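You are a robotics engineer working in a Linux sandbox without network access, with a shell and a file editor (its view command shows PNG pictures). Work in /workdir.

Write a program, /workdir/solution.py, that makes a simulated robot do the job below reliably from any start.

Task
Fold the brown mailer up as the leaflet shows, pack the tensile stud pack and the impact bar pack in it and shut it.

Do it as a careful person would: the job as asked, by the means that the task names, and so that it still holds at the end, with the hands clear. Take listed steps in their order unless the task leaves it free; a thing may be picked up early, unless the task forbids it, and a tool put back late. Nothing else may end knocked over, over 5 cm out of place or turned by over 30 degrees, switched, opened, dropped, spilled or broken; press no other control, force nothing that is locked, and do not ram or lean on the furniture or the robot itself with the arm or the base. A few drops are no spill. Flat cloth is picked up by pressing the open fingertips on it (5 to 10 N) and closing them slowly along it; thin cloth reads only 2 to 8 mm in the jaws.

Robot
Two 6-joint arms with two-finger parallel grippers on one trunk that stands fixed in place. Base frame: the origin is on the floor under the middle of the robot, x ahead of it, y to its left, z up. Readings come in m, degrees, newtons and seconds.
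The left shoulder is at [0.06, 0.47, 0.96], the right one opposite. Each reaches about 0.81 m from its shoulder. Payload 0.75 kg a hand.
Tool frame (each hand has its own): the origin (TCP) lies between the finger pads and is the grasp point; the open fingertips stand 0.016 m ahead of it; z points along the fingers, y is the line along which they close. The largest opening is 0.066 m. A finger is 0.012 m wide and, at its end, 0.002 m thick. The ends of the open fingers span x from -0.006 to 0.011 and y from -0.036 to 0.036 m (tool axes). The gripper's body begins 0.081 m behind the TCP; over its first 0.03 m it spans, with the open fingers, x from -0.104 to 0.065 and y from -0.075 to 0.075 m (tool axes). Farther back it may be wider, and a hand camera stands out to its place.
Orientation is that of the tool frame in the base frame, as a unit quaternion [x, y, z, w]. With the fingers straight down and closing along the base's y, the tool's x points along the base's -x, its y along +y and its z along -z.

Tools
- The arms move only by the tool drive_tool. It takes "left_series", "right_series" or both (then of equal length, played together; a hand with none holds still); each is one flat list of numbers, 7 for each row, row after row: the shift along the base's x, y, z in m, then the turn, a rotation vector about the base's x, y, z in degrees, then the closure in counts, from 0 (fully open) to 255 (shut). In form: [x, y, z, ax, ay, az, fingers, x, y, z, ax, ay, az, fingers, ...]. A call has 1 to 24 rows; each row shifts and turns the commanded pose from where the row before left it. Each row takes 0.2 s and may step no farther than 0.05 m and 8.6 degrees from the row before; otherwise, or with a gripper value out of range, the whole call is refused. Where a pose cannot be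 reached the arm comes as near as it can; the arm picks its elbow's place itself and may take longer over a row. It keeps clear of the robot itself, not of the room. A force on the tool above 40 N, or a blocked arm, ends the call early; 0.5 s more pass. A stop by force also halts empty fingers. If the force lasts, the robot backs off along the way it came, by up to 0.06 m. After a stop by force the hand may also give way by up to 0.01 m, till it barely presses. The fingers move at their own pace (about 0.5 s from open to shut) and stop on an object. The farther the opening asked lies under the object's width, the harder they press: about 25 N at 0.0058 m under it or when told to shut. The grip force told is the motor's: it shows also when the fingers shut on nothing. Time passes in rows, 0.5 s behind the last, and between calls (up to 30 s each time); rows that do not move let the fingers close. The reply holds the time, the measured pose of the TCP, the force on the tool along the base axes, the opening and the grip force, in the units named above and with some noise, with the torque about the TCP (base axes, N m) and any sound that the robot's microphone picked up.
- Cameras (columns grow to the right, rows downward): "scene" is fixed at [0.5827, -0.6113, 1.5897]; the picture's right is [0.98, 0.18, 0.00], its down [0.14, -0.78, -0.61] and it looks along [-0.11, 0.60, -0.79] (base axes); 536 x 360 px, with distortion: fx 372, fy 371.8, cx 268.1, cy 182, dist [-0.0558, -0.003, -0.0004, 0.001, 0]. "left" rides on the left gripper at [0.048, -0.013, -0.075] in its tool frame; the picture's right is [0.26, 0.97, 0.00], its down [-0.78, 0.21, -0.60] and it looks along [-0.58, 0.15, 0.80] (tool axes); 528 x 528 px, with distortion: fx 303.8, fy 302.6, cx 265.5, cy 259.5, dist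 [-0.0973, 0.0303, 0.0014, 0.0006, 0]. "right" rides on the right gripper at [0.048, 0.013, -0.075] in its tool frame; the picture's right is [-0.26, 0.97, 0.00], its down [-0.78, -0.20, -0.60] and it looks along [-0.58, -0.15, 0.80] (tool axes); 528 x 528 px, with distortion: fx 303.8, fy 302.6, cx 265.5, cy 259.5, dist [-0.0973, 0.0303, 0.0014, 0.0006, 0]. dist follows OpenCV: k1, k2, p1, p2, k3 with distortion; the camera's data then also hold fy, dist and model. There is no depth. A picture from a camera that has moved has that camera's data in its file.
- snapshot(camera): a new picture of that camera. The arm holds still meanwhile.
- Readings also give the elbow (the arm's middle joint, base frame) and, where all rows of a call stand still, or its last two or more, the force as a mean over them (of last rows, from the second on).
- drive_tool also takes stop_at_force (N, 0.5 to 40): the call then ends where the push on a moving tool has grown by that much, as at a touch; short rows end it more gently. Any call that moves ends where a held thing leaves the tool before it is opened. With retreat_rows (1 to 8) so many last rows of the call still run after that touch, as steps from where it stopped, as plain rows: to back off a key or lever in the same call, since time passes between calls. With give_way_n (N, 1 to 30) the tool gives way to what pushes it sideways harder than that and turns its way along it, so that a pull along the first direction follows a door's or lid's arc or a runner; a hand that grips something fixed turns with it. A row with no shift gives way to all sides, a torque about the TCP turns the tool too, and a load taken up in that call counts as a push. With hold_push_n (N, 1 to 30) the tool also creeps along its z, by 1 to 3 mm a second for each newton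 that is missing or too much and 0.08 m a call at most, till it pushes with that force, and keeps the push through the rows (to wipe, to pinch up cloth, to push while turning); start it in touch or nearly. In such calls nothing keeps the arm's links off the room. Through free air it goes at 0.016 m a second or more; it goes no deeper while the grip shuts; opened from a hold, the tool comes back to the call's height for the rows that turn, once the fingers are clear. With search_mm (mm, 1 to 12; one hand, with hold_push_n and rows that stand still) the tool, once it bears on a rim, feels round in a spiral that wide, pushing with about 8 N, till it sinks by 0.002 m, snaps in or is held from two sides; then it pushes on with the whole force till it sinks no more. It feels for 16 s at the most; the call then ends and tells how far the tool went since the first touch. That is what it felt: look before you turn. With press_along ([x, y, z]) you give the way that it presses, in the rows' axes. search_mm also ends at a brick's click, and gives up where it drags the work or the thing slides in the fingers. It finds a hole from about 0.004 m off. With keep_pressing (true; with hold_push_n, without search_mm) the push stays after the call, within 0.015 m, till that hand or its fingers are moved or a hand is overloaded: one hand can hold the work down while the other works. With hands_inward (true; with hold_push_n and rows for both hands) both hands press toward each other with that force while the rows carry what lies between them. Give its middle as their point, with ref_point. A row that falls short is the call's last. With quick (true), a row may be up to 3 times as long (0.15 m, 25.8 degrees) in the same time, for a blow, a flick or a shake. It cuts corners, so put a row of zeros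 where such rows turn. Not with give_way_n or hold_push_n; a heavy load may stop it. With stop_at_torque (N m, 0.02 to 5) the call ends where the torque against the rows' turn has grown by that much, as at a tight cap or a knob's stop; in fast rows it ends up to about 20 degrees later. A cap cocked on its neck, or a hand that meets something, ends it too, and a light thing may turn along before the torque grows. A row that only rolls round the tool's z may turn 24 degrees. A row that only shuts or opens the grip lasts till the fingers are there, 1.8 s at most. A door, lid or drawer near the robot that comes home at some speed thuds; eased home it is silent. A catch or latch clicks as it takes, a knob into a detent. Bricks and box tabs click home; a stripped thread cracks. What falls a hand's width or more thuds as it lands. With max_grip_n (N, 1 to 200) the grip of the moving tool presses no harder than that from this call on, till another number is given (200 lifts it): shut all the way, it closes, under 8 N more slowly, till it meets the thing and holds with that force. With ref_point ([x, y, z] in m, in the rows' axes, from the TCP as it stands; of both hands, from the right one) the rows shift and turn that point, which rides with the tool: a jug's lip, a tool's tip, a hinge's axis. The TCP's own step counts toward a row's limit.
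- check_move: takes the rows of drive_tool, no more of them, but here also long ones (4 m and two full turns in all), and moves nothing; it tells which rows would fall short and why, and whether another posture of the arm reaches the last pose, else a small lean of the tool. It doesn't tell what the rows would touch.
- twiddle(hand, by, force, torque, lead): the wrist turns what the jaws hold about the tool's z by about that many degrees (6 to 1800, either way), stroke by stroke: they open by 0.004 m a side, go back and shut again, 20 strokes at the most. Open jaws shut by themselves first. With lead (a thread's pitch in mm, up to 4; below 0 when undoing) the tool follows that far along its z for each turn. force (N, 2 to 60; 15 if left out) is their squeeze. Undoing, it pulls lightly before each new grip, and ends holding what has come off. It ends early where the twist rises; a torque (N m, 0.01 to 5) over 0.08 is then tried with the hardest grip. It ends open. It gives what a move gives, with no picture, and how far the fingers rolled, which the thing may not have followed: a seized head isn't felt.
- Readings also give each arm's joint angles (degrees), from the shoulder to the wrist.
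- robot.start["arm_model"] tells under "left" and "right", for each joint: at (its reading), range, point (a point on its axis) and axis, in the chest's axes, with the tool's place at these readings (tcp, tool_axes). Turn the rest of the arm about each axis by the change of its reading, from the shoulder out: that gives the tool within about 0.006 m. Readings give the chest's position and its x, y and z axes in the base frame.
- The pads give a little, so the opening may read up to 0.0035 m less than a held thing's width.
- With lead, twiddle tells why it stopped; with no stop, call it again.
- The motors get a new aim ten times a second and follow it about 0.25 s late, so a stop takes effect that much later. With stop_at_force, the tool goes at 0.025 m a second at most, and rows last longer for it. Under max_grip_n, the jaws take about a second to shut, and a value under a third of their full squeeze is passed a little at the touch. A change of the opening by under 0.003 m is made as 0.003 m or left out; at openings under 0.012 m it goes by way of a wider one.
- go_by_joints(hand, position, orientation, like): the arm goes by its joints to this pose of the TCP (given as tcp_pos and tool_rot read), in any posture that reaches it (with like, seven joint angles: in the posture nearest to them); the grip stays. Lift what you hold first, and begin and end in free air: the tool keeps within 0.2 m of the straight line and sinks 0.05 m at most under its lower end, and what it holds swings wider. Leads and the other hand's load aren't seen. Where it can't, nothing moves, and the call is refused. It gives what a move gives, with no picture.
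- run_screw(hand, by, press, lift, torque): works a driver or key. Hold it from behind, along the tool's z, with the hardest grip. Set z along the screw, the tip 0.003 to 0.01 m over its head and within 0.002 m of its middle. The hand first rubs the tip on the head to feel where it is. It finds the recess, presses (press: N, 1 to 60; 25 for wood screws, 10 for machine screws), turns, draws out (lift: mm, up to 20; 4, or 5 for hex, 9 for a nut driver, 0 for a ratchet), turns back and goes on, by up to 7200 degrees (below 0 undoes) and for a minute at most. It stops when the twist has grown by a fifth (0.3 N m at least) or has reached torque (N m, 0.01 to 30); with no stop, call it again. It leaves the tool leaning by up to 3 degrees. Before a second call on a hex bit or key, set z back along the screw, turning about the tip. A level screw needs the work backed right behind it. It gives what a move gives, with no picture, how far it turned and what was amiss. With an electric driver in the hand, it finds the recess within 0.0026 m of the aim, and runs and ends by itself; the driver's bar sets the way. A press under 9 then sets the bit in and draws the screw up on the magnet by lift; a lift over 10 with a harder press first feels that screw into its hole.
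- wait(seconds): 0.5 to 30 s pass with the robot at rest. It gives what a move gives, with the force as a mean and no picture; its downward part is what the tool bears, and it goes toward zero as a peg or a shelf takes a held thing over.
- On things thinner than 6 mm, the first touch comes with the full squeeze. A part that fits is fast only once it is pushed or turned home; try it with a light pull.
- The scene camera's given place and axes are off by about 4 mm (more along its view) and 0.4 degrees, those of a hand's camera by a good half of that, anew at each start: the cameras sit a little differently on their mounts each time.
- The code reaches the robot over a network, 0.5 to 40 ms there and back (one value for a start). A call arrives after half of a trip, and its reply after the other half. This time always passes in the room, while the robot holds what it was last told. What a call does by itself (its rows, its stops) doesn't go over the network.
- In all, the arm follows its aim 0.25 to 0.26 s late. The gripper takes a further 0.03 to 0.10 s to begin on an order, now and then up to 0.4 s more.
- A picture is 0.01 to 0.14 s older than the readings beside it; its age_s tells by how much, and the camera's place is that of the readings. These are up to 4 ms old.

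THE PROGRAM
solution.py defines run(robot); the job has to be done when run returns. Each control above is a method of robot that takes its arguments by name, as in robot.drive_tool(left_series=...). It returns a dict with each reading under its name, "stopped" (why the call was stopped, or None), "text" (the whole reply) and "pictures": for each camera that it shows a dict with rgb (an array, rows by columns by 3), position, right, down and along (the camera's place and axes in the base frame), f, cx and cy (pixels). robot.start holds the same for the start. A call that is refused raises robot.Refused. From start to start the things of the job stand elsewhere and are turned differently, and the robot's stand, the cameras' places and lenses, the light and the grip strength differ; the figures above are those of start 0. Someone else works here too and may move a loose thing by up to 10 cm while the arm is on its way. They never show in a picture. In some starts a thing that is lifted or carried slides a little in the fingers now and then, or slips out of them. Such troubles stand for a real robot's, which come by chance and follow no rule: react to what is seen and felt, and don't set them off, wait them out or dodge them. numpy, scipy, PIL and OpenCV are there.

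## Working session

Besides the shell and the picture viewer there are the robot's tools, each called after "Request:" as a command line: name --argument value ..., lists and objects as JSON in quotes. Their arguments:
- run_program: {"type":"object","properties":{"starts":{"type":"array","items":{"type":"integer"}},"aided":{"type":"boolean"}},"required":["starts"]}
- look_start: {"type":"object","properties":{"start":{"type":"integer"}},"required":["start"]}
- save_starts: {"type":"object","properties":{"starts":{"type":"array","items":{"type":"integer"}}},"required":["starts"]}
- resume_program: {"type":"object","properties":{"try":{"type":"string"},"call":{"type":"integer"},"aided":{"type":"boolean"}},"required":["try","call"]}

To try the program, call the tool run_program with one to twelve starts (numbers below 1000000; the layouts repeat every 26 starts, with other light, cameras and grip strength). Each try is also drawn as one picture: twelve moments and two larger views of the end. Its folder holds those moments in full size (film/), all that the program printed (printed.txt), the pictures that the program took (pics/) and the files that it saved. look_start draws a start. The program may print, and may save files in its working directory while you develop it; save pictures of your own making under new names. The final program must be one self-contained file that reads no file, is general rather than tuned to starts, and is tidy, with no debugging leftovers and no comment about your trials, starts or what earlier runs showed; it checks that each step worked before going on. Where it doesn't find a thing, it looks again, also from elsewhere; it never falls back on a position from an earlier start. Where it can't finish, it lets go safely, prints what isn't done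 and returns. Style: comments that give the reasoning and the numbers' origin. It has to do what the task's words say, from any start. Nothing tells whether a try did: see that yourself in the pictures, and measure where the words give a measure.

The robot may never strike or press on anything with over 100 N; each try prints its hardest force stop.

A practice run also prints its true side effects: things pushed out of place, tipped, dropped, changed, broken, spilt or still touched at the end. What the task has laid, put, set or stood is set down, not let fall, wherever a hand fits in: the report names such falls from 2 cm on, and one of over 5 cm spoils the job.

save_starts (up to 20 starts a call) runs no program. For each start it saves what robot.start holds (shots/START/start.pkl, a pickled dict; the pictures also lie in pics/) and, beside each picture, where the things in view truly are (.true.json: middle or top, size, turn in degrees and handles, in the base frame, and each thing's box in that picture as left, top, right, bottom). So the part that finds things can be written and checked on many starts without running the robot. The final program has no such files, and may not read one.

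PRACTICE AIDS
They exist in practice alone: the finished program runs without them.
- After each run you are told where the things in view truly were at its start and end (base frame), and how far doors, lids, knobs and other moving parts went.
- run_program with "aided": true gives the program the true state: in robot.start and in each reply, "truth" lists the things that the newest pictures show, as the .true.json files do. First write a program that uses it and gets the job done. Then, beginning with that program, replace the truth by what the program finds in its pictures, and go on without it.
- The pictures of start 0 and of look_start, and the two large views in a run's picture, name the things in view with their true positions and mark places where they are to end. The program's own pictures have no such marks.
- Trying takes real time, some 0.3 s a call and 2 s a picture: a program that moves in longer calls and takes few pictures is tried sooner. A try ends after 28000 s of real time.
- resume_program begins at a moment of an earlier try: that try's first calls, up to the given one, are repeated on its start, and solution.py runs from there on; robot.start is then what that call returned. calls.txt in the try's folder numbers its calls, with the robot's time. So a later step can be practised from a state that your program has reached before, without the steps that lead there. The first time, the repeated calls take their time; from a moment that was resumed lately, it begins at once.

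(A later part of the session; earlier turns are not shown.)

```bash
cd /workdir && cat src/e_looking.py src/h_packs.py
```

```text
# ----------------------------------------------------------------------------------------------------------------------
# Looking at the mailer
# ----------------------------------------------------------------------------------------------------------------------

VIEW_TURNS = downward_turns(66, 11, 30)
STILL = .5  # seconds for the arm to come to rest, since a picture is older than its readings
GOOD_FIT = .68  # of the silhouette; the right pose and creases mostly meet over 0.8 of it


def view_poses(cell, hand, target, distances, clearance):
    """Tool poses that show the target in the upper part of the picture, beyond the fingers; with joints and cost."""
    mount = cell.arms[hand].camera_mount
    T = np.concatenate([Waypoint(target, VIEW_TURNS, tip=apply(mount, unit((0, -.3, 1)) * d)).T for d in distances])
    T = T[T[:, 2, 3] > cell.box[2, 3] + clearance]
    found, q, kept = margins(cell, hand, T, OPEN, card_points(cell.box, cell.angles), rank=np.zeros(len(T)))
    found['body'] = np.minimum(found['body'], found['finger']) - 20  # the card may not be quite where it is thought
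    return T[kept], q, penalty(found)


def doubt_after(cell, camera, focus):
    """How uncertain a view would leave the mailer's pose and the creases in focus."""
    seen = sights(Mailer(cell.box, cell.angles), camera)
    if seen is None:
        return 99.
    J = seen.jacobian[:, [0, 1, 5] + [6 + CREASES.index(name) for name in focus]]
    information = (J.T * np.where(seen.silhouette, 1, .2) / 9) @ J + np.eye(J.shape[1]) / 25
    good_enough, weight = np.r_[.3, .3, .05, [.5] * len(focus)], np.r_[1, 1, 1, [3] * len(focus)]
    return np.log1p(np.diag(np.linalg.inv(information)) / good_enough) @ weight


def go_to_lookout(cell, hand, focus):
    """Of a dozen handy views from the hand's own side, takes the one that tells most."""
    arm = cell.arms[hand]
    T, q, cost = view_poses(cell, hand, apply(cell.box, (0, 25, 35)), (300, 370), 110)
    cost += norm((T - PARK[hand])[:, :3, 3], axis=1) / 40 + (abs(q - arm.q_goal) * (1, 1, 1, 1, 1, .7)).max(1) / 50
    eyes, rank, options = (T @ arm.camera_mount)[:, :3, 3], cost.copy(), []
    for _ in range(12):
        i = rank.argmin()
        options.append((cost[i] + doubt_after(cell, cell.hand_camera(hand, T[i]), focus), i))
        rank[norm(eyes - eyes[i], axis=1) < 50] += 3
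        rank[i] = np.inf
    Hand(cell, hand).travel(T[min(options)[1]], OPEN)


def track(mailer, cameras, ranges, doubts, either=()):
    """Fits the mailer: first the panels whose creases are about known, then the others one by one, then all."""
    mailer.unknown = [name for state in either or [ranges] for name in state]
    fit(mailer, cameras, sliding(10, 10 / 3), (9, 6, 4, 3), doubts)
    mailer.unknown = []

    def borne_out(state):
        mailer.angles.update(state)
        return support(mailer, cameras, next(iter(state)), 2.5)

    if either:
        state = max(either, key=borne_out)
        mailer.angles.update(state)
        if state is not either[0]:  # a side wall that has sprung open: its narrow top is too small to be scanned
            outer, _, inner = state
            ranges = {**ranges, **{name: (state[name] - 24, state[name] + 24) for name in (outer, inner)}}
    for name in CREASES:
        if name in ranges:
            scan_crease(mailer, cameras, name, *ranges[name])
    return fit(mailer, cameras, sliding(3, 1), (4, 3, 2, 2), {**doubts, **dict.fromkeys(ranges, 5.)})


def seek_mailer(cell, camera):
    """The mailer where a picture suggests it, up to twice as far from its known place as someone may move it."""
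    mailer = Mailer(cell.box, cell.angles)
    search(mailer, camera, places_near(cell.box, 200, 10, 48, 6), 8, 120)
    search(mailer, camera, places_near(mailer.pose, 16, 4, 8, 2), 6)
    return mailer


def look(cell, ranges=None, hands=HANDS, move=True, slack=0, focus=(), doubts=None, either=()):
    """Brings the mailer's pose and creases up to date from new pictures.

    ranges   the creases that may have changed, each with (lowest, highest[, step]) of its angle
    slack    how far the mailer may have slid, if by more than a few mm
    either   the states that a double wall may be in, the hoped-for one first
    """
    ranges = ranges or {}
    if move:
        for hand in hands:
            go_to_lookout(cell, hand, [*ranges, *focus])
    cell.wait(STILL)
    cameras = [cell.snapshot(name) for name in (*hands, 'scene')]
    locked = [name for side in SIDES if side.hand in cell.latched for name in side.ears + side.walls]
    doubts = {**{name: 2. for name in CREASES if name not in locked}, **(doubts or {})}
    mailer = Mailer(cell.box, cell.angles)
    if slack:
        search(mailer, cameras[-1], places_near(cell.box, slack, 6, slack * .6, 3), 6)
    options = [(track(mailer, cameras, ranges, doubts, either), mailer)]
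    if options[0][0] < GOOD_FIT:
        # Someone may have moved the mailer, or a wall that isn't locked yet may have fallen back.
        moved = seek_mailer(cell, cameras[-1])
        wide = {name: (min(angle, 0) - 24, 100, 3) for name, angle in cell.angles.items()
                if angle > 4 or name in ranges or name == 'lid'}
        wide.update({name: span for name, span in ranges.items() if span[1] > 100})
        for fallen in [Mailer(T, cell.angles) for T in (cell.box, moved.pose) if not cell.latched]:
            options.append((track(fallen, cameras, wide, doubts) - .05, fallen))
        options.append((track(moved, cameras, ranges, doubts, either), moved))
    mailer = max(options, key=lambda option: option[0])[1]
    cell.box, cell.angles = mailer.pose, mailer.angles


def glance(cell, hand):
    """Makes sure, just before a touch, that the mailer still lies where it was seen."""
    def fitted(mailer):
        return fit(mailer, cameras, sliding(4, 1.5), (5, 3, 2), dict.fromkeys(CREASES, 1.)), mailer

    cameras = [cell.snapshot(hand), cell.snapshot('scene')]
    share, mailer = fitted(Mailer(cell.box, cell.angles))
    if share < GOOD_FIT:  # it may only be hidden; or it has slid along some of its edges, which then still fit
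        share_elsewhere, elsewhere = fitted(seek_mailer(cell, cameras[-1]))
        if share_elsewhere > share + .15:
            share, mailer = share_elsewhere, elsewhere
    moved = difference(cell.box, mailer.pose)
    need(mailer.edges_seen < 40 or (share > .3 and norm(moved[:2]) < 5 and abs(moved[5]) < 2.5), 'the mailer has moved')


# ----------------------------------------------------------------------------------------------------------------------
# The first survey. The hands truly are some mm and degrees from their readings, which is too much for 2.8 mm card.
# ----------------------------------------------------------------------------------------------------------------------

BOARD_RISE = 6.6  # from the blank's mid-plane up to the board's top


def board_model(T):
    return Plate(T, BOARD_SIZE, (.6, .4, -1), .16)


def find_blank(cell, camera):
    """Seeks the flat blank wherever both hands could work on it."""
    blank = Mailer(cell.lying_at(330, 100, -45))
    if search(blank, camera, grid((190, 480, 11), (-60, 330, 11), (-130, 50, 4)), 9) < .4:
        return None
    return blank.pose if fit(blank, [camera], sliding(20), (5, 3, 2, 2)) > .4 else None


def find_surroundings(cell, camera):
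    """The green mat lies under the blank and gives the bench's edges; the board with the packs lies to its right."""
    z = cell.box[2, 3]
    mat = Plate(shift(EZ * (z - SKIN)), MAT_SIZE, (-.5, 1, -.5), .12)
    search(mat, camera, places_near(upright(cell.box[:3, 3], -45), 200, 10, 0, 1), 9, 80)  # the bench runs diagonally
    search(mat, camera, places_near(mat.pose, 20, 5, 15, 3), 7, 80)
    fit(mat, [camera], sliding(20), (4, 3, 2))
    board = board_model(shift(EZ * (z + BOARD_RISE)))
    places = grid((270, 490, 8), (-190, 90, 8), (0, 180, 6))
    places[:, :2] = apply(mat.pose, places * LEVEL)[:, :2]
    search(board, camera, places, 8, 60)
    fit(board, [camera], sliding(20), (4, 3, 2))
    cell.mat, cell.board = mat.pose, board.pose


def check_board(cell, camera):
    """The board is loose, so its place is checked whenever a camera has enough of it in view."""
    board = board_model(cell.board)
    share = fit(board, [camera], sliding(8), (12, 8, 5, 3, 2))
    if board.edges_seen < 40:
        return
    if share < .5 and search(board, camera, places_near(cell.board, 120, 6, 36, 4), 6, 60) > .45:
        share = fit(board, [camera], sliding(8), (8, 5, 3, 2))
    if share > .6 and np.diag(board.covariance)[:2].max() < 1:
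        cell.board = board.pose


def calibration_poses(cell, hand):
    """Nine views of the blank that differ as much as they can in the joints' angles, in a handy order."""
    arm = cell.arms[hand]
    T, q, cost = view_poses(cell, hand, apply(cell.box, (-30 if hand == 'left' else 30, 30, 0)), (200, 260, 320), 65)
    rays = (T @ arm.camera_mount - cell.box)[:, :3, 3]
    # Postures like those of the work, steep enough views, and none from over the trunk's plate.
    cost = (cost + (outside(abs(q[:, 3]), high=100) + outside(q[:, 2], 0, 138) + outside(q[:, 1], -12, 99)) / 3
            + outside(rays[:, 2] / norm(rays, axis=1), .45) * 50 + outside(T[:, 0, 3], PLATE_EDGE + 10) / 5)
    T, q = T[cost < cost.min() + 3], q[cost < cost.min() + 3]
    scaled = q / (25, 20, 25, 40, 30, 80)
    novelty, chosen = norm(scaled - scaled.mean(0), axis=1), []
    while len(chosen) < 9 and novelty.max() > 0:
        i = novelty.argmax()
        seen, apart = sights(Mailer(cell.box), cell.hand_camera(hand, T[i])), norm(scaled - scaled[i], axis=1)
        if seen and len(seen.pixels) > 130:
            chosen.append(i)
            novelty = np.minimum(novelty, apart)
        else:
            novelty[apart < .4] = 0
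    here = arm.q_goal
    while chosen:
        i = chosen.pop(abs(q[chosen] - here).max(1).argmin())
        here = q[i]
        yield T[i]


def sight_blank(camera, box):
    """The blank as it appears to a camera whose aim is known only to about ten degrees; None if it isn't found."""
    turns = grid((-10.5, 11, 1.5), (-10.5, 11, 1.5), (-12, 13, 3))
    R = rot(turns @ camera.pose[:3, :3].T)
    T = poses(R @ box[:3, :3], camera.eye + R @ (box[:3, 3] - camera.eye))
    scores = silhouette_scores(Mailer(box), camera, T, 8, 140)
    for _ in range(4):
        best = scores.argmax()
        blank = Mailer(T[best])
        if fit(blank, [camera], (20, 20, 20, 4, 4, 4), (18, 12, 9, 6, 4, 3, 2, 2)) > .7 and blank.edges_met > 60:
            return blank
        scores[(abs(turns - turns[best]) < (3.1, 3.1, 6.1)).all(1)] = -1
    return None


def gather_views(cell):
    views = []
    for name in HANDS:
        hand = Hand(cell, name)
        for T in calibration_poses(cell, name):
            if attempt(hand.travel, T, OPEN, 60):
                cell.wait(STILL)
                camera = cell.snapshot(name)
                views.append((camera, sight_blank(camera, cell.box)))
        hand.travel(PARK[name], OPEN, 60)
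    return [(camera, blank) for camera, blank in views if blank]


# How far an arm may be off, by the robot's description: six joint offsets, the camera's shift and turn on its mount,
# and the shift and tilt of the arm's stand. Then the same for the blank's x, y, z and yaw.
ARM_DOUBT = vec(1, 1, 1, 3, 3, 3, 2.5, 2.5, 2.5, .25, .25, .25, 4, 4, 3, .35, .35)
BLANK_DOUBT = vec(30, 30, 10, 3)


def calibrate(arms, views, box):
    """Each arm's (joint offsets, camera mount, stand) and the blank's pose that agree best; and each view's misfit."""
    floor = np.diag([.4, .4, .4, .1, .1, .1]) ** 2  # play in the joints, which no picture removes
    weights = [np.linalg.inv(np.linalg.cholesky(blank.covariance[:6, :6] + floor)) for _, blank in views]
    doubt = np.r_[ARM_DOUBT, ARM_DOUBT, BLANK_DOUBT]

    def unpack(x):
        fitted = {hand: (v[:6], pose(rot(v[9:12]), v[6:9]) @ arms[hand].camera_mount,
                         shift(v[12:15]) @ about(SHOULDER[hand], (*v[15:], 0)))
                  for hand, v in zip(HANDS, np.split(x[:-4], 2))}
        return fitted, pose(rot(EZ * x[-1]) @ box[:3, :3], box[:3, 3] + x[-4:-1])

    def misfits(x):
        fitted, true_box = unpack(x)
        rows = []
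        for (camera, blank), weight in zip(views, weights):
            offset, mount, stand = fitted[camera.hand]
            true_camera = stand @ arms[camera.hand].nominal.pose(camera.q + offset) @ mount
            rows.append(weight @ difference(blank.pose, camera.pose @ inverse(true_camera) @ true_box))
        return np.array(rows)

    x = least_squares(lambda x: np.r_[misfits(x).ravel(), x / doubt], 0 * doubt, loss='soft_l1', f_scale=2.).x
    return *unpack(x), norm(misfits(x), axis=1)


def survey(cell):
    """Finds the blank, the mat and the board, and calibrates both arms and the scene camera against the blank."""
    for hand in HANDS:
        cell.anchor(hand)
    for k in range(4):
        # Each further try takes the arms farther out of the scene camera's view.
        cell.move({hand: [Goal(shift((-15 * k, 0, 20 * k)) @ PARK[hand])] for hand in HANDS}, free=True)
        camera = cell.snapshot('scene')
        box = find_blank(cell, camera)
        if box is None:
            continue
        cell.box = box
        find_surroundings(cell, camera)
        views = gather_views(cell)
        camera, blank = cell.snapshot('scene'), Mailer(box)
        unmoved = fit(blank, [camera], sliding(3, 1), (3, 2)) > .4 and distance(blank.pose, box) < 3
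        if unmoved and all(sum(view.hand == hand for view, _ in views) > 5 for hand in HANDS):
            break
    else:
        raise Setback('the flat mailer was not found')
    fitted, box, misfit = calibrate(cell.arms, views, box)
    if misfit.max() > 6:  # standard deviations
        fitted, box, _ = calibrate(cell.arms, [view for view, error in zip(views, misfit) if error < 6], box)
    for hand, arm in cell.arms.items():
        arm.offset, arm.camera_mount, stand = fitted[hand]
        arm.chain = arm.nominal.moved(stand)
    cell.box = box
    fit(blank, [camera], (10, 10, 10, .4, .4, 1), (3, 2, 2))
    cell.scene_correction = box @ inverse(blank.pose)
    camera.pose = cell.scene_correction @ camera.pose
    find_surroundings(cell, camera)


# ----------------------------------------------------------------------------------------------------------------------
# The packs. They lie on the board at the edge of the right arm's reach, so a pack may first have to be nudged, or
# be set aside and taken anew.
# ----------------------------------------------------------------------------------------------------------------------

PADS = vec(4.5, 0, 11)  # the point of the tool that goes to a pack's middle
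LEANS = np.arange(-50, 51, 5)  # of the hand along a pack
STOW = pose(DOWN, (280, -520, 1020))  # out of the scene camera's view of the bench
# The height of a pack's middle above the blank's mid-plane, by what it lies on.
< truncated lines 295-587 >
...)), at(1, 3, 16), at(1, 1, 55)]


def push_along(cell, route):
    hand = Hand(cell, 'right')
    hand.arrive(route[:2])
    for stations, speed in ((route[2:4], 20), (route[4:-2], 30), (route[-2:], 60)):
        hand.follow(stations, speed)


class Nudge:
    """A push on one side of a pack near a corner. By the friction under it, the pack turns about a point beyond its
    middle: by `angle`, or less where that would take it farther than `far`."""

    def __init__(self, pack, axis, side, end, angle, far):
        self.normal, along = pack.pose[:3, axis] * side, pack.pose[:3, 1 - axis] * end
        lever = pack.size[1 - axis] / 2 - 11
        radius = norm(pack.size[:2] / 2) ** 2 / lever
        self.point = pack.centre + along * lever + self.normal * pack.size[axis] / 2 + EZ * pack.size[2] / 2
        self.centre, self.angle = pack.centre - along * radius, min(angle, np.degrees(far / radius))
        self.turn, self.effort = np.cross(self.normal, along) * self.angle, angle / 4

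    def motion(self, share=1.):
        return about(self.centre, self.turn * share)


Move = namedtuple('Move', 'kind pack route goal cost')


def free_places(cell, pack, points, yaws, solids):
    """Which of these places have room for the pack, well inside the bench's edges and wholly on or off the board."""
    top = pack.points[pack.points[:, 2] > 5] @ np.swapaxes(spin(EZ, yaws), 1, 2) + points[:, None]
    level = (lies_within(cell.board, BOARD_SIZE / 2 - 20, points)
             | (level_gap(top, cell.board, BOARD_SIZE / 2).min(1) > 8))
    x, y, _ = apply(inverse(cell.mat), points).T
    return (level & (y > BENCH_EDGE + 25) & (y < 100) & (x < BENCH_END - 40)
            & np.all([level_gap(top, *solid).min(1) > 0 for solid in solids], 0))


def beyond_reach(pack):
    """By how much a pack lies too far out to be grasped. The hand reaches farthest where it can lean along the pack."""
    out = (pack.centre - SHOULDER['right']) * LEVEL
    return norm(out) + 120 * (unit(out) @ pack.pose[:3, 1]) ** 2 - 728


def best_nudge(cell, pack):
    """The nudge that does most to bring a pack within reach and away from the other, or None."""
    other = other_pack(cell, pack)

    def trouble(moved):
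        pairs = () if other.packed else ((moved, other), (other, moved))
        return (max(beyond_reach(moved), -60) + 2 * outside(norm((moved.centre - SHOULDER['right'])[:2]), high=700)
                + sum(3 * outside(finger_room(a, [b.solid]), 24) for a, b in pairs))

    options, best = [], None
    for nudge in (Nudge(pack, axis, side, end, *amount) for axis in (0, 1) for side in (1, -1) for end in (1, -1)
                  for amount in ((12, 25), (22, 42), (32, 60), (45, 75))):
        moved = pack.at(nudge.motion() @ pack.pose)
        free = free_places(cell, pack, moved.centre[None], vec(yaw_of(moved.pose)), [(cell.box, vec(110, 70, 0))])[0]
        if free and abs(rest_height(cell, moved.centre) - moved.centre[2]) < 5 and trouble(moved) < trouble(pack) - 8:
            gap = min(box_gap(apply(nudge.motion(share), pack.cloud), *other.solid).min() for share in (.5, 1))
            options.append((trouble(moved) + nudge.effort + 2 * outside(gap, 0), nudge))
    for merit, nudge in sorted(options, key=lambda option: option[0]):
        if best and merit > best[0]:
            break
        way = push_way(cell, nudge.point, nudge.normal, nudge.motion, 10, 2)
        route = plan_turning(cell, 'right', way, (), [other.cloud], 15)
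        merit += route.cost / 3 + 25 * (route.cost > BLOCKED)
        if not best or merit < best[0]:
            best = merit, Move('nudge', pack, route, nudge.motion() @ pack.pose, route.cost)


def as_built(cell):
    """The cell as it will be when the packs go in."""
    if len(cell.latched) == 2:
        return cell
    later = copy.copy(cell)
    later.box = cell.lying_at(378, 51, -85)
    later.angles = {**dict.fromkeys(CREASES, 90.), **dict.fromkeys(('tuck',) + WINGS, 0.), 'lid': -20.}
    return later


def mailer_solids(cell):
    if cell.angles['back'] < 60:
        return []
    lid = cell.box @ pose(rot(EX * (cell.angles['back'] + cell.angles['lid'])), (0, BASE_Y, WALL_HEIGHT))
    return [Solid(cell.box, vec(100, 63, 60)), Solid(lid @ shift(EY * 86), vec(137, 86, 2))]


def grasp_costs(cell, points, yaws, things, tilts=(0,)):
    """The cost of each lean and flip of the grasp, for a pack at each of these places."""
    R = spin(EZ, yaws)[:, None] @ [grasp_turn(lean, tilt, flip) for lean in LEANS for flip in (1, -1) for tilt in tilts]
    T = poses(R, points[:, None] - R @ PADS + EZ * 10).reshape(-1, 4, 4)
    cost, near = np.full(len(T), 999.), cell.arms['right'].chain.postures(T)[3] > 15
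    if near.any():
        cost[near] = penalty(margins(cell, 'right', T[near], OPEN, avoid=(), things=things)[0])
    return (cost.reshape(len(points), -1, len(tilts)) + (vec(*tilts) / 4) ** 2).min(2) + np.repeat((LEANS / 35) ** 2, 2)


def setting_costs(cell, pack):
    """The cost of each lean and flip of the grasp where the pack is set down in the box."""
    goal = cell.box @ pack.place
    turns = [goal[:3, :3] @ grasp_turn(lean, 0, flip) for lean in LEANS for flip in (1, -1)]
    card = np.vstack([card_points(cell.box, cell.angles), other_pack(cell, pack).cloud])
    T = Waypoint(goal[:3, 3], turns, tip=PADS).T
    return penalty(margins(cell, 'right', T, pack.width + 7, card, avoid=(), things=())[0])


def lane(pack):
    """The room that the hand needs where it has to lean far to reach a pack."""
    home, far = (SHOULDER['right'] - pack.centre) * LEVEL, np.interp(beyond_reach(pack), (-50, -20), (0, 1))
    return Solid(pose(frame(EZ, home), pack.centre + unit(home) * 70 * far), vec(45, 80, 0) * far)


def with_finger_room(pack, longer=0.):
    return Solid(pack.pose, pack.size / 2 + (8 + longer, 22, 0))


def spare_places(cell, pack, offset, solids):
    """Places (points, yaws) for the point of a pack that lies `offset` from its middle, out of the way of these solids
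    and of the mailer's flaps now and later; and the cost of each grasp there once the mailer is built."""
    later, places = as_built(cell), grid((380, 671, 15), (-380, -59, 15), (0, 180, 20))
    places = places[norm(places[:, :2] - SHOULDER['right'][:2], axis=1) < 650]
    points, yaws = places * LEVEL, places[:, 2]
    points[:, 2] = rest_height(cell, points)
    solids = [*solids, (cell.box, vec(125, 85, 0)), (later.box @ shift(EY * 130), vec(150, 110, 0))]
    if later is not cell:
        solids += [(cell.box, vec(245, 145, 0)), (later.box, vec(255, 95, 0))]
    offsets = spin(EZ, yaws) @ offset
    free = np.all([free_places(cell, pack, points + offsets * sign, yaws, solids) for sign in (1, -1)], 0)
    for i in np.flatnonzero(free):
        free[i] = finger_room(pack.at(upright(points[i], yaws[i])), board_beside(cell, points[i])) > 22
    costs = [grasp_costs(cell, points[some], yaws[some], mailer_solids(later))
             for some in np.array_split(np.flatnonzero(free), free.sum() // 150 + 1) if len(some)]
    return points[free], yaws[free], np.vstack([np.zeros((0, 2 * len(LEANS))), *costs])


def joint_cost(there, elsewhere):
    """The cost of the best grasp that serves at both ends. Half a turn of the pack reverses the order of the grasps."""
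    return np.minimum((there + elsewhere).min(1), (there + elsewhere[::-1]).min(1))


def places_aside(cell, pack, held):
    """The best places that the pack can be carried to now by the point `held`, and from there into the box later."""
    later, other = as_built(cell), other_pack(cell, pack)

    def onward(costs, one):
        setting = setting_costs(later, one)
        return np.minimum(joint_cost(costs, setting - setting.min()), 40)

    offset = apply(inverse(pack.pose), held.centre)
    points, yaws, there = spare_places(cell, pack, offset, [with_finger_room(other), lane(other)])
    here = grasp_costs(cell, held.centre[None], vec(yaw_of(held.pose)), mailer_solids(cell), (-8, -4, 0, 4, 8))[0]
    total = joint_cost(there, here) + onward(there, pack) + norm(points - held.centre, axis=1) / 60
    if not (other.handy or other.packed):  # the bench is small, so a good place has to be left for the other pack
        *left_over, costs = spare_places(cell, other, ZERO, [])
        costs = onward(costs, other)
        for i, place in enumerate(zip(points, yaws)):
            taken = with_finger_room(pack.at(upright(*place)), norm(offset) + 5)
            total[i] += costs[free_places(cell, other, *left_over, [taken])].min(initial=40)
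    for _ in range(6):
        if total.min(initial=np.inf) < 150:
            i = total.argmin()
            yield upright(points[i], yaws[i])
            total[i] = np.inf
            total += 3 * (yaws == yaws[i])


def best_aside(cell, pack, cost_after):
    """The move aside after which the pack is best off, and that cost."""
    held, best = pack.by_near_end() if beyond_reach(pack) > -5 else pack, (np.inf, None)
    for goal in places_aside(cell, pack, held):
        path = carrying_path(held, goal[:3, 3], goal) + EZ * (max(goal[2, 3], pack.centre[2]) + 24)
        route = plan_carry(cell, held, goal, path, [other_pack(cell, pack)])
        if route.cost < 80:
            move = Move('aside', pack, route, goal, route.cost)
            best = min(best, (cost_after(pack.at(goal)), move), key=lambda option: option[0])
        if best[0] < 45:
            break
    return best


def choose_move(cell, pack):
    """The next thing to do so that the pack gets into the box."""
    later, other = as_built(cell), other_pack(cell, pack)
    in_the_way = [other] if later is cell or pack is cell.packs[0] else []  # the first pack will be gone by then
    route = plan_packing(later, pack, in_the_way)
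    direct = Move('in', pack, route, later.box @ pack.place, route.cost)
    if direct.cost < (BLOCKED if pack.moves > 1 else 70 if later is cell else 45):
        return direct
    after, aside = best_aside(cell, pack, lambda moved: plan_packing(later, moved, in_the_way).cost)
    if after < min(direct.cost - 10, BLOCKED):
        return aside
    if direct.cost < BLOCKED:
        return direct
    crowded = not other.packed and finger_room(pack, [other.solid]) < 10
    nudged = [pack, other] if crowded else [pack] * bool(beyond_reach(pack) > -60)
    nudge = min(filter(None, [best_nudge(cell, one) for one in nudged]), key=lambda move: move.cost, default=None)
    hemmed_in = not other.packed and distance(pack.pose, other.pose) < 160
    if hemmed_in and other.moves < 2 and not (nudge and nudge.cost < BLOCKED):
        clearing = best_aside(cell, other, lambda moved: 0)[1]
        if clearing:
            return clearing
    return nudge if nudge and nudge.cost < 2 * BLOCKED else aside if aside and pack.moves < 3 else direct


def push_to_back(cell, pack):
    """There is no room for a finger between a pack and the wall, so the long pack is set down in the middle, and two
    fingers side by side slide it squarely against the back wall."""
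    hand, T = Hand(cell, 'right'), inverse(cell.box) @ pack.pose
    x, askew = np.clip(T[0, 3], -25, 25), wrap(yaw_of(T), 180)
    y = T[1, 3] - (pack.width / 2 + 24 * abs(sin(askew))) / cos(askew)
    turns = np.array([rot(EX * lean) @ rot(EY * tilt) @ frame(-EZ, EX * flip)
                      for lean in range(-20, 31, 5) for tilt in (-4, 0, 4) for flip in (1, -1)])
    way = [Waypoint((x, *point), turns, 44, normal=EY, cost=(turns[:, 0, 2] * 20) ** 2, things=cell.tall_things())
           for point in ((y - 3, 90), (y - 6, 36), (y - 6, 9), (16, 9), (5, 40), (0, 90))]
    route = hand.plan(way, most_turn=20)
    hand.arrive(route[:1])
    glance(cell, 'left')
    hand.follow(route[1:3], 80, free=True)
    hand.settle()
    hand.follow(route[3:4], 25, hold=1)
    hand.follow(route[4:], free=True)
    pack.pose = cell.box @ shift((x, 38, IN_BOX))
    pack.pushes += 1


def fetch(cell, pack):
    """Packs a pack if the mailer is ready for it; before that, only brings it to where it can be taken then."""
    ready, other, other_stirred = len(cell.latched) == 2, other_pack(cell, pack), True
    if ready:
        look(cell, hands=['left'])  # that hand stays where it can watch the mailer
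    else:
        Hand(cell, 'left').park()
    for _ in range(7):
        see_pack(cell, pack)
        if ready and lies_within(cell.box, (96, 67), pack.cloud).all():
            if pack is not cell.packs[0] or pack.pushes > 2 or apply(inverse(cell.box), pack.cloud)[:, 1].min() > 12.5:
                glance(cell, 'left')
                pack.packed = True
                return
            push_to_back(cell, pack)
            continue
        if other_stirred and not other.packed:
            see_pack(cell, other)
        move = choose_move(cell, pack)
        need(move.cost < 2 * BLOCKED, f'the {pack.name} cannot be reached')
        if move.kind == 'nudge':
            push_along(cell, move.route)
            move.pack.pose = move.goal
        elif move.kind == 'in' and not ready:
            pack.handy = True
            return
        else:
            carry(cell, move.pack, move.route)
        other_stirred = move.kind == 'nudge' or move.pack is other


BOARD_PUSH = 33  # well under the 50 mm that the board may end out of its place


def folding_room(board):
    """How far the board stays from the mailer's open sides at the places where it is folded."""
    places = vec((345, 185, -62), (360, 70, -86))
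    return level_gap(laid(places, *footprint(dict(back=85, front=85))), board, BOARD_SIZE / 2).min()


def push_board(cell, merit, far):
    """Pushes the board by the middle of that side whose shift has most merit. Returns the shift."""
    normal, half = max(((cell.board[:3, k] * sign, BOARD_SIZE[k] / 2) for k in (0, 1) for sign in (1, -1)),
                       key=lambda side: merit(-side[0] * far))
    Hand(cell, 'left').park()
    way = push_way(cell, cell.board[:3, 3] + normal * half, normal, lambda share: shift(-normal * far * share), 5.5, 0)
    push_along(cell, Hand(cell, 'right').plan(way, most_turn=15, extra=[pack.cloud for pack in cell.packs]))
    cell.board = shift(-normal * far) @ cell.board
    return -normal * far


def make_room(cell):
    pushed = push_board(cell, lambda way: folding_room(shift(way) @ cell.board),
                        BOARD_PUSH - distance(cell.board, cell.board_home))
    cell.board_pushed = cell.board_pushed + pushed
    for pack in cell.packs:
        pack.pose = shift(pushed) @ pack.pose
        see_pack(cell, pack)
    look(cell, slack=40)


def restore_board(cell):
    """Undoes the push that made room, if the board has since got near the limit."""
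    for name in HANDS:
        Hand(cell, name).park()
    check_board(cell, cell.snapshot('scene'))
    if cell.board_pushed.any() and distance(cell.board, cell.board_home) > 42:
        push_board(cell, lambda way: -way @ cell.board_pushed, norm(cell.board_pushed))
        Hand(cell, 'right').park()
```

```bash
cd /workdir && sed -n 1,305p src/h_packs.py
```

```text
# ----------------------------------------------------------------------------------------------------------------------
# The packs. They lie on the board at the edge of the right arm's reach, so a pack may first have to be nudged, or
# be set aside and taken anew.
# ----------------------------------------------------------------------------------------------------------------------

PADS = vec(4.5, 0, 11)  # the point of the tool that goes to a pack's middle
LEANS = np.arange(-50, 51, 5)  # of the hand along a pack
STOW = pose(DOWN, (280, -520, 1020))  # out of the scene camera's view of the bench
# The height of a pack's middle above the blank's mid-plane, by what it lies on.
ON_BOARD, IN_BOX, ON_MAT, ON_BENCH = 15.1, 9.9, 7.1, 5.1


class Pack:
    """A pack's size, the size of its label and the tint of its top, and the place that it gets in the box frame."""

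    def __init__(self, name, size, label_size, tint, place):
        self.name, self.size, self.label_size, self.tint, self.place = name, size, label_size, tint, place
        self.width, self.pose = size[1], IDENTITY
        lattice = np.meshgrid(*[np.linspace(-d / 2, d / 2, int(d / 9) + 2) for d in size])
        self.points = np.stack(lattice, -1).reshape(-1, 3)
        self.seen = self.handy = self.packed = self.doubted = False
        self.moves = self.pushes = 0

    def at(self, T):
        moved = copy.copy(self)
        moved.pose = T
        return moved

    @property
    def centre(self):
        return self.pose[:3, 3]

    @property
    def cloud(self):
        return apply(self.pose, self.points)

    @property
    def solid(self):
        return Solid(self.pose, self.size / 2)

    def label(self):
        return Label(self.pose.copy(), self.label_size, self.tint)

    def by_near_end(self):
        """The pack as if its middle lay where it can be grasped nearest to the robot."""
        towards = np.sign(self.pose[:3, 0] @ (SHOULDER['right'] - self.centre))
        return self.at(self.pose @ shift(EX * towards * min(self.size[0] / 2 - 16, 20)))


def the_packs():
    """The long pack goes along the back wall and the short one across in front of it. Both keep off the side walls,
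    where the wings come down, and off the front wall, where the tuck flap does."""
    return [Pack('tensile stud pack', vec(110, 42, 17), vec(98.5, 30.7), (.65, -1, .35), upright((0, -5, 10), 0)),
            Pack('impact bar pack', vec(62, 48, 17), vec(55.8, 35.3), (.35, .65, -1), upright((30, -19, 10), 90))]


def other_pack(cell, pack):
    return next(other for other in cell.packs if other.name != pack.name)


def lies_within(T, half_size, points):
    return (abs(apply(inverse(T), points)[..., :2]) < half_size[:2]).all(-1)


def level_gap(points, T, half_size):
    """Distances from a cuboid as seen from above."""
    return box_gap(points, T, half_size + EZ * 99)


def rest_height(cell, points):
    grounds = (cell.board, BOARD_SIZE / 2), (cell.box, (92, 60)), (cell.mat, MAT_SIZE / 2)
    return cell.box[2, 3] + np.select([lies_within(*ground, points) for ground in grounds], (ON_BOARD, IN_BOX, ON_MAT),
                                      ON_BENCH)


def view_pack(cell, pack, earlier):
    """A near, steep view of a pack, from another side than the earlier ones."""
    arm = cell.arms['right']
    T, q, cost = view_poses(cell, 'right', pack.centre, (200, 250, 300), 90)
    rays = (T @ arm.camera_mount)[:, :3, 3] - pack.centre
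    far = norm(rays, axis=1)
    cost = cost + far / 40 + (norm(rays[:, :2], axis=1) / rays[:, 2]) ** 2 * 3 + abs(q - arm.q_goal).max(1) / 50
    for camera in earlier:
        cost = cost + outside(norm(rays / far[:, None] - unit(camera.eye - pack.centre), axis=1), .4) * 25
    Hand(cell, 'right').travel(T[cost.argmin()], OPEN)
    cell.wait(STILL)
    return cell.snapshot('right')


def whereabouts(cell, pack):
    """Where to look for a pack that isn't where it was last seen: first where the scene camera suggests."""
    Hand(cell, 'right').travel(STOW)
    label, places = pack.label(), grid((230, 760, 5), (-420, 300, 5), (0, 180, 8))
    label.pose[2, 3] = cell.box[2, 3] + 12
    x, y, _ = apply(inverse(cell.mat), places * LEVEL).T
    search(label, cell.snapshot('scene'), places[(x < BENCH_END - 40) & (y < 150)], 3, 24)
    yield label.pose
    for share in (0, .5, 1):
        yield between(cell.board, cell.box, share)


def see_pack(cell, pack):
    """Finds a pack by its label. Glare hides the label in some views, so it takes others until one is convincing."""
    cameras, found, elsewhere = [], False, whereabouts(cell, pack)
    for k in range(7):
        if k > 1 and not found:
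            pack.pose, pack.seen, cameras = next(elsewhere, cell.board), False, []
        pack.pose = upright((*pack.centre[:2], rest_height(cell, pack.centre)), yaw_of(pack.pose))
        camera = view_pack(cell, pack, cameras)
        cameras.append(camera)
        check_board(cell, camera)
        label = pack.label()
        if not pack.seen or search(label, camera, places_near(label.pose, 36, 3, 36, 4), 2.5, 32) < .5:
            search(label, camera, places_near(pack.pose, 130, 4, 88, 5), 2.5, 24)
        label.pose[2, 3] = rest_height(cell, label.pose[:3, 3])
        score = search(label, camera, places_near(label.pose, 12, 1.5, 6, 2), 2.5, 32)
        share = fit(label, [camera], (5, 5, .5, .3, .3, 4), (5, 3, 2, 2))
        found = score > .3 and share > .42
        if found:
            off_centre = norm(label.pose[:2, 3] - pack.centre[:2])
            pack.pose, pack.seen = upright(label.pose[:3, 3], yaw_of(label.pose)), True
            if off_centre < 70 and share > .7 - .1 * k:
                return
    raise Setback(f'the {pack.name} was not found')


def see_at_hand(cell, pack):
    """Corrects the pose of a pack that is before or between the fingers; tells whether it was seen there."""
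    label = pack.label()
    seen = fit(label, [cell.snapshot('right')], (4, 4, 1.5, 3, 3, 3), (25, 16, 10, 6, 3, 2)) > .45
    if seen:
        pack.pose = label.pose
    return seen


def finger_room(pack, solids):
    """The least room beside the middle of a pack's long sides."""
    points = apply(pack.pose, [(x, side * pack.width / 2, 0) for x in (-12, 0, 12) for side in (1, -1)])
    return min([99] + [level_gap(points, *solid).min() for solid in solids])


def board_beside(cell, centre):
    """The board is in the fingers' way only at a pack that lies lower than its top."""
    return [] if lies_within(cell.board, BOARD_SIZE / 2, centre) else cell.low_things()[:1]


def grasp_turn(lean, tilt, flip):
    return rot(EX * tilt) @ rot(EY * lean) @ frame(-EZ, EY * flip)


SWUNG = (0, .25, .5, .75, 1, 1)  # how much of its turn a carried pack has made at each point of its path


def brushing_cost(cell, pack, path, swing):
    """How near the carried pack itself comes to the card."""
    card = card_points(cell.box, cell.angles)
    stations = [upright(point, yaw_of(pack.pose) + swing * share) for point, share in zip(path, SWUNG)]
    gap = min(box_gap(card, between(A, B, share), pack.size / 2).min(initial=99)
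              for A, B in zip(stations, stations[1:]) for share in np.linspace(0, 1, 5))
    return penalty(dict(pack=gap - 4))


def carry_way(cell, pack, goal, path, gape):
    """Takes a pack across its width, carries it level along the path and sets it on the goal; in the base frame."""
    swing = wrap(yaw_of(goal) - yaw_of(pack.pose), 180)
    choices = vec(*[(lean, tilt, flip, swing + half_turn) for lean in LEANS for tilt in (-8, -4, 0, 4, 8)
                    for flip in (1, -1) for half_turn in (-180, 0, 180) if abs(swing + half_turn) < 200])
    leans, tilts, _, swings = choices.T
    lying = rot(EZ * yaw_of(pack.pose))
    taking = np.array([lying @ grasp_turn(lean, tilt, flip) for lean, tilt, flip, _ in choices])
    holding = np.array([lying @ grasp_turn(lean, 0, flip) for lean, _, flip, _ in choices])  # the pads right the pack
    setting = spin(EZ, swings) @ holding

    def at(point, turns, opening=pack.width, beside=(), **options):
        return Waypoint(point, turns, opening, PADS, things=[*cell.tall_things(), *beside], world=True, **options)

    grasp, place = pack.centre + np.outer(abs(tilts) / 8, EZ * 1.5) - EZ * .5, goal[:3, 3] - EZ * .5
    brushing = {swing: brushing_cost(cell, pack, path, swing) for swing in set(swings)}
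    cost = (leans / 25) ** 2 + (tilts / 4) ** 2 + (swings / 150) ** 2 + [brushing[swing] for swing in swings]
    way = [at(grasp, taking, OPEN, back=75), at(grasp, taking, OPEN, back=30),
           at(grasp, taking, gape, board_beside(cell, pack.centre), cost=cost),
           at(grasp + EZ * min(25, path[0][2] - pack.centre[2]), taking)]
    way += [at(point, spin(EZ, swings * share) @ holding) for point, share in zip(path, SWUNG)]
    return way + [at(place + EZ * 8, setting), at(place, setting, pack.width + 7),
                  at(place + EZ * 24, setting, pack.width + 7)]


def plan_carry(cell, pack, goal, path, others):
    loose = [other.solid for other in others if not other.packed]
    gape = OPEN if finger_room(pack, loose + board_beside(cell, pack.centre)) > 25 else pack.width + 10
    route = plan_rigid(cell, 'right', carry_way(cell, pack, goal, path, gape), None, [one.cloud for one in others])
    route.cost += 2 * BLOCKED * (finger_room(pack, loose) < 10)
    return route


def carrying_path(pack, via, goal):
    return np.vstack([np.linspace(pack.centre, via, 6)[1:], goal[:3, 3]]) * LEVEL


def plan_packing(cell, pack, others):
    """A pack may slip out, so it is carried over the bench as far as can be, and low until it is near the walls."""
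    goal, options = cell.box @ pack.place, []
    for via in ((190, -20), (190, 30), (150, 20), (110, 10)):
        path = carrying_path(pack, apply(cell.box, (*via, 0)), goal) + EZ * cell.box[2, 3]
        near = level_gap(path, cell.box, vec(BASE_X, BASE_Y, 0))
        path[:, 2] += np.interp(np.minimum(near, np.r_[near[1:], 0] + 35), (70, 150), (85, 45))
        options.append((outside(apply(inverse(cell.mat), path)[:, 1], BENCH_EDGE + 30).mean(), path))
    best = np.inf, None
    for risk, path in sorted(options, key=lambda option: option[0]):
        if best[0] < risk + 40:
            break
        route = plan_carry(cell, pack, goal, path, others)
        best = min(best, (route.cost + risk, route), key=lambda option: option[0])
        if route.cost > 3 * BLOCKED:  # no other path will mend that
            break
    return best[1]


def carry(cell, pack, route):
    """Checks the pack before the grasp, after the lift and before it is set down, as it may slide in the fingers."""
    hand, arm, planned = Hand(cell, 'right'), cell.arms['right'], pack.pose
    hand.arrive(route[:2])
    if not see_at_hand(cell, pack) and not pack.doubted:  # if it fails anew after another look, it is only glare
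        pack.doubted = True
        raise Setback(f'the {pack.name} is not where it was seen')
    off = shift((pack.pose - planned)[:3, 3] * LEVEL)
    pack.pose, pack.doubted = off @ planned, False
    need(distance(off, IDENTITY) < 10, f'the {pack.name} has moved')
    if route[2].opening < OPEN:
        hand.grip(route[2].opening, 2)
    hand.move(off @ route[2].pose, speed=80, free=True)
    hand.settle()
    need(distance(arm.pose, arm.goal) < 7, f'the fingers do not get round the {pack.name}')

    def held():
        return abs(arm.opening - pack.width) < 5

    def seat_now():
        pack.pose = arm.pose @ seat
        need(held(), f'the {pack.name} has slipped out')
        see_at_hand(cell, pack)
        return inverse(arm.pose) @ pack.pose

    hand.pinch(16)
    need(held(), f'the {pack.name} is not in the fingers')
    across = arm.pose[:3, 1] * LEVEL  # the jaws have centred it
    seat = inverse(arm.pose) @ shift(across * (across @ (arm.pose - pack.pose)[:3, 3])) @ pack.pose
    cell.carrying = True
    try:
        hand.move(off @ route[3].pose, speed=60, free=True)
        seat = seat_now()
        hand.move(*[station.pose for station in route[4:10]], speed=120, free=True)
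        hand.settle()
        seat = seat_now()
        if len(cell.latched) == 2:
            glance(cell, 'left')
        along = pack.pose[:3, 0] * LEVEL
        slid = (route[11].pose @ (seat - inverse(route[2].pose) @ planned))[:3, 3] @ along
        amend = shift(-along * np.clip(slid, -12, 12))
        hand.move(amend @ route[9].pose, amend @ route[10].pose, speed=70)
        need(arm.miss < 13, f'the {pack.name} is caught on its way down')
        arm.learn()
        hand.move(amend @ route[11].pose, speed=20, hold=1)
    except Setback:
        hand.grip(0, 2)
        if held():  # it goes back to where it came from
            k = 3 + np.argmin([distance(station.pose, arm.pose) for station in route[3:10]])
            hand.move(*[station.pose for station in route[k:3:-1]], off @ route[3].pose, off @ route[2].pose, speed=60)
        raise
    finally:
        cell.carrying = False
        pack.pose = upright(apply(arm.pose, seat[:3, 3]), yaw_of(arm.pose @ seat))
    hand.release(pack.width + 7)
    hand.move(amend @ route[12].pose, speed=40, free=True)
    hand.move(hand.pose_at(hand.aim + EZ * 70), free=True)
    pack.moves += 1


def overhang(turns, normal, depth):
    """How far shut fingers, their lowest corner `depth` under an edge, reach towards it from their tip at the edge's
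    height; and the height of that corner above the tip."""
    corners, edges = turns @ TIP_CORNERS.T, turns @ FINGER_EDGES.T
    lowest = corners[:, 2].min(1)
    rise = (lowest + depth)[:, None] - corners[:, 2]
    reach = -normal @ corners - np.minimum(0, (normal @ edges) * rise / np.maximum(edges[:, 2], .15))
    return np.where(rise > 0, reach, -99).max(1), lowest


def push_way(cell, point, normal, motion, deepest, down):
    """Shut fingers push a thing at a point of its upper edge through a motion (a pose for each share of it)."""
    turns = turns_within(62)

    def at(share, gap=0, up=0):
        X = motion(share)
        facing = X[:3, :3] @ normal
        depth = np.interp(turns[:, :, 2] @ facing, (.4, .8), (deepest, 5))
        reach, lowest = overhang(turns, facing, depth)
        return Waypoint(apply(X, point) + np.outer(reach + gap, facing) + np.outer(up - depth - lowest, EZ), turns,
                        things=cell.tall_things(), cost=(1 + turns[:, 2, 2]) * 3, world=True,
                        force=(-down * EZ - 1.5 * facing) @ cell.box[:3, :3] * (gap == 0))

    return [at(0, 1, 55), at(0, 4, 16), at(0, 4), *map(at, (0, .25, .5, .75, 1)), at(1, 3, 16), at(1, 1, 55)]


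def push_along(cell, route):
```

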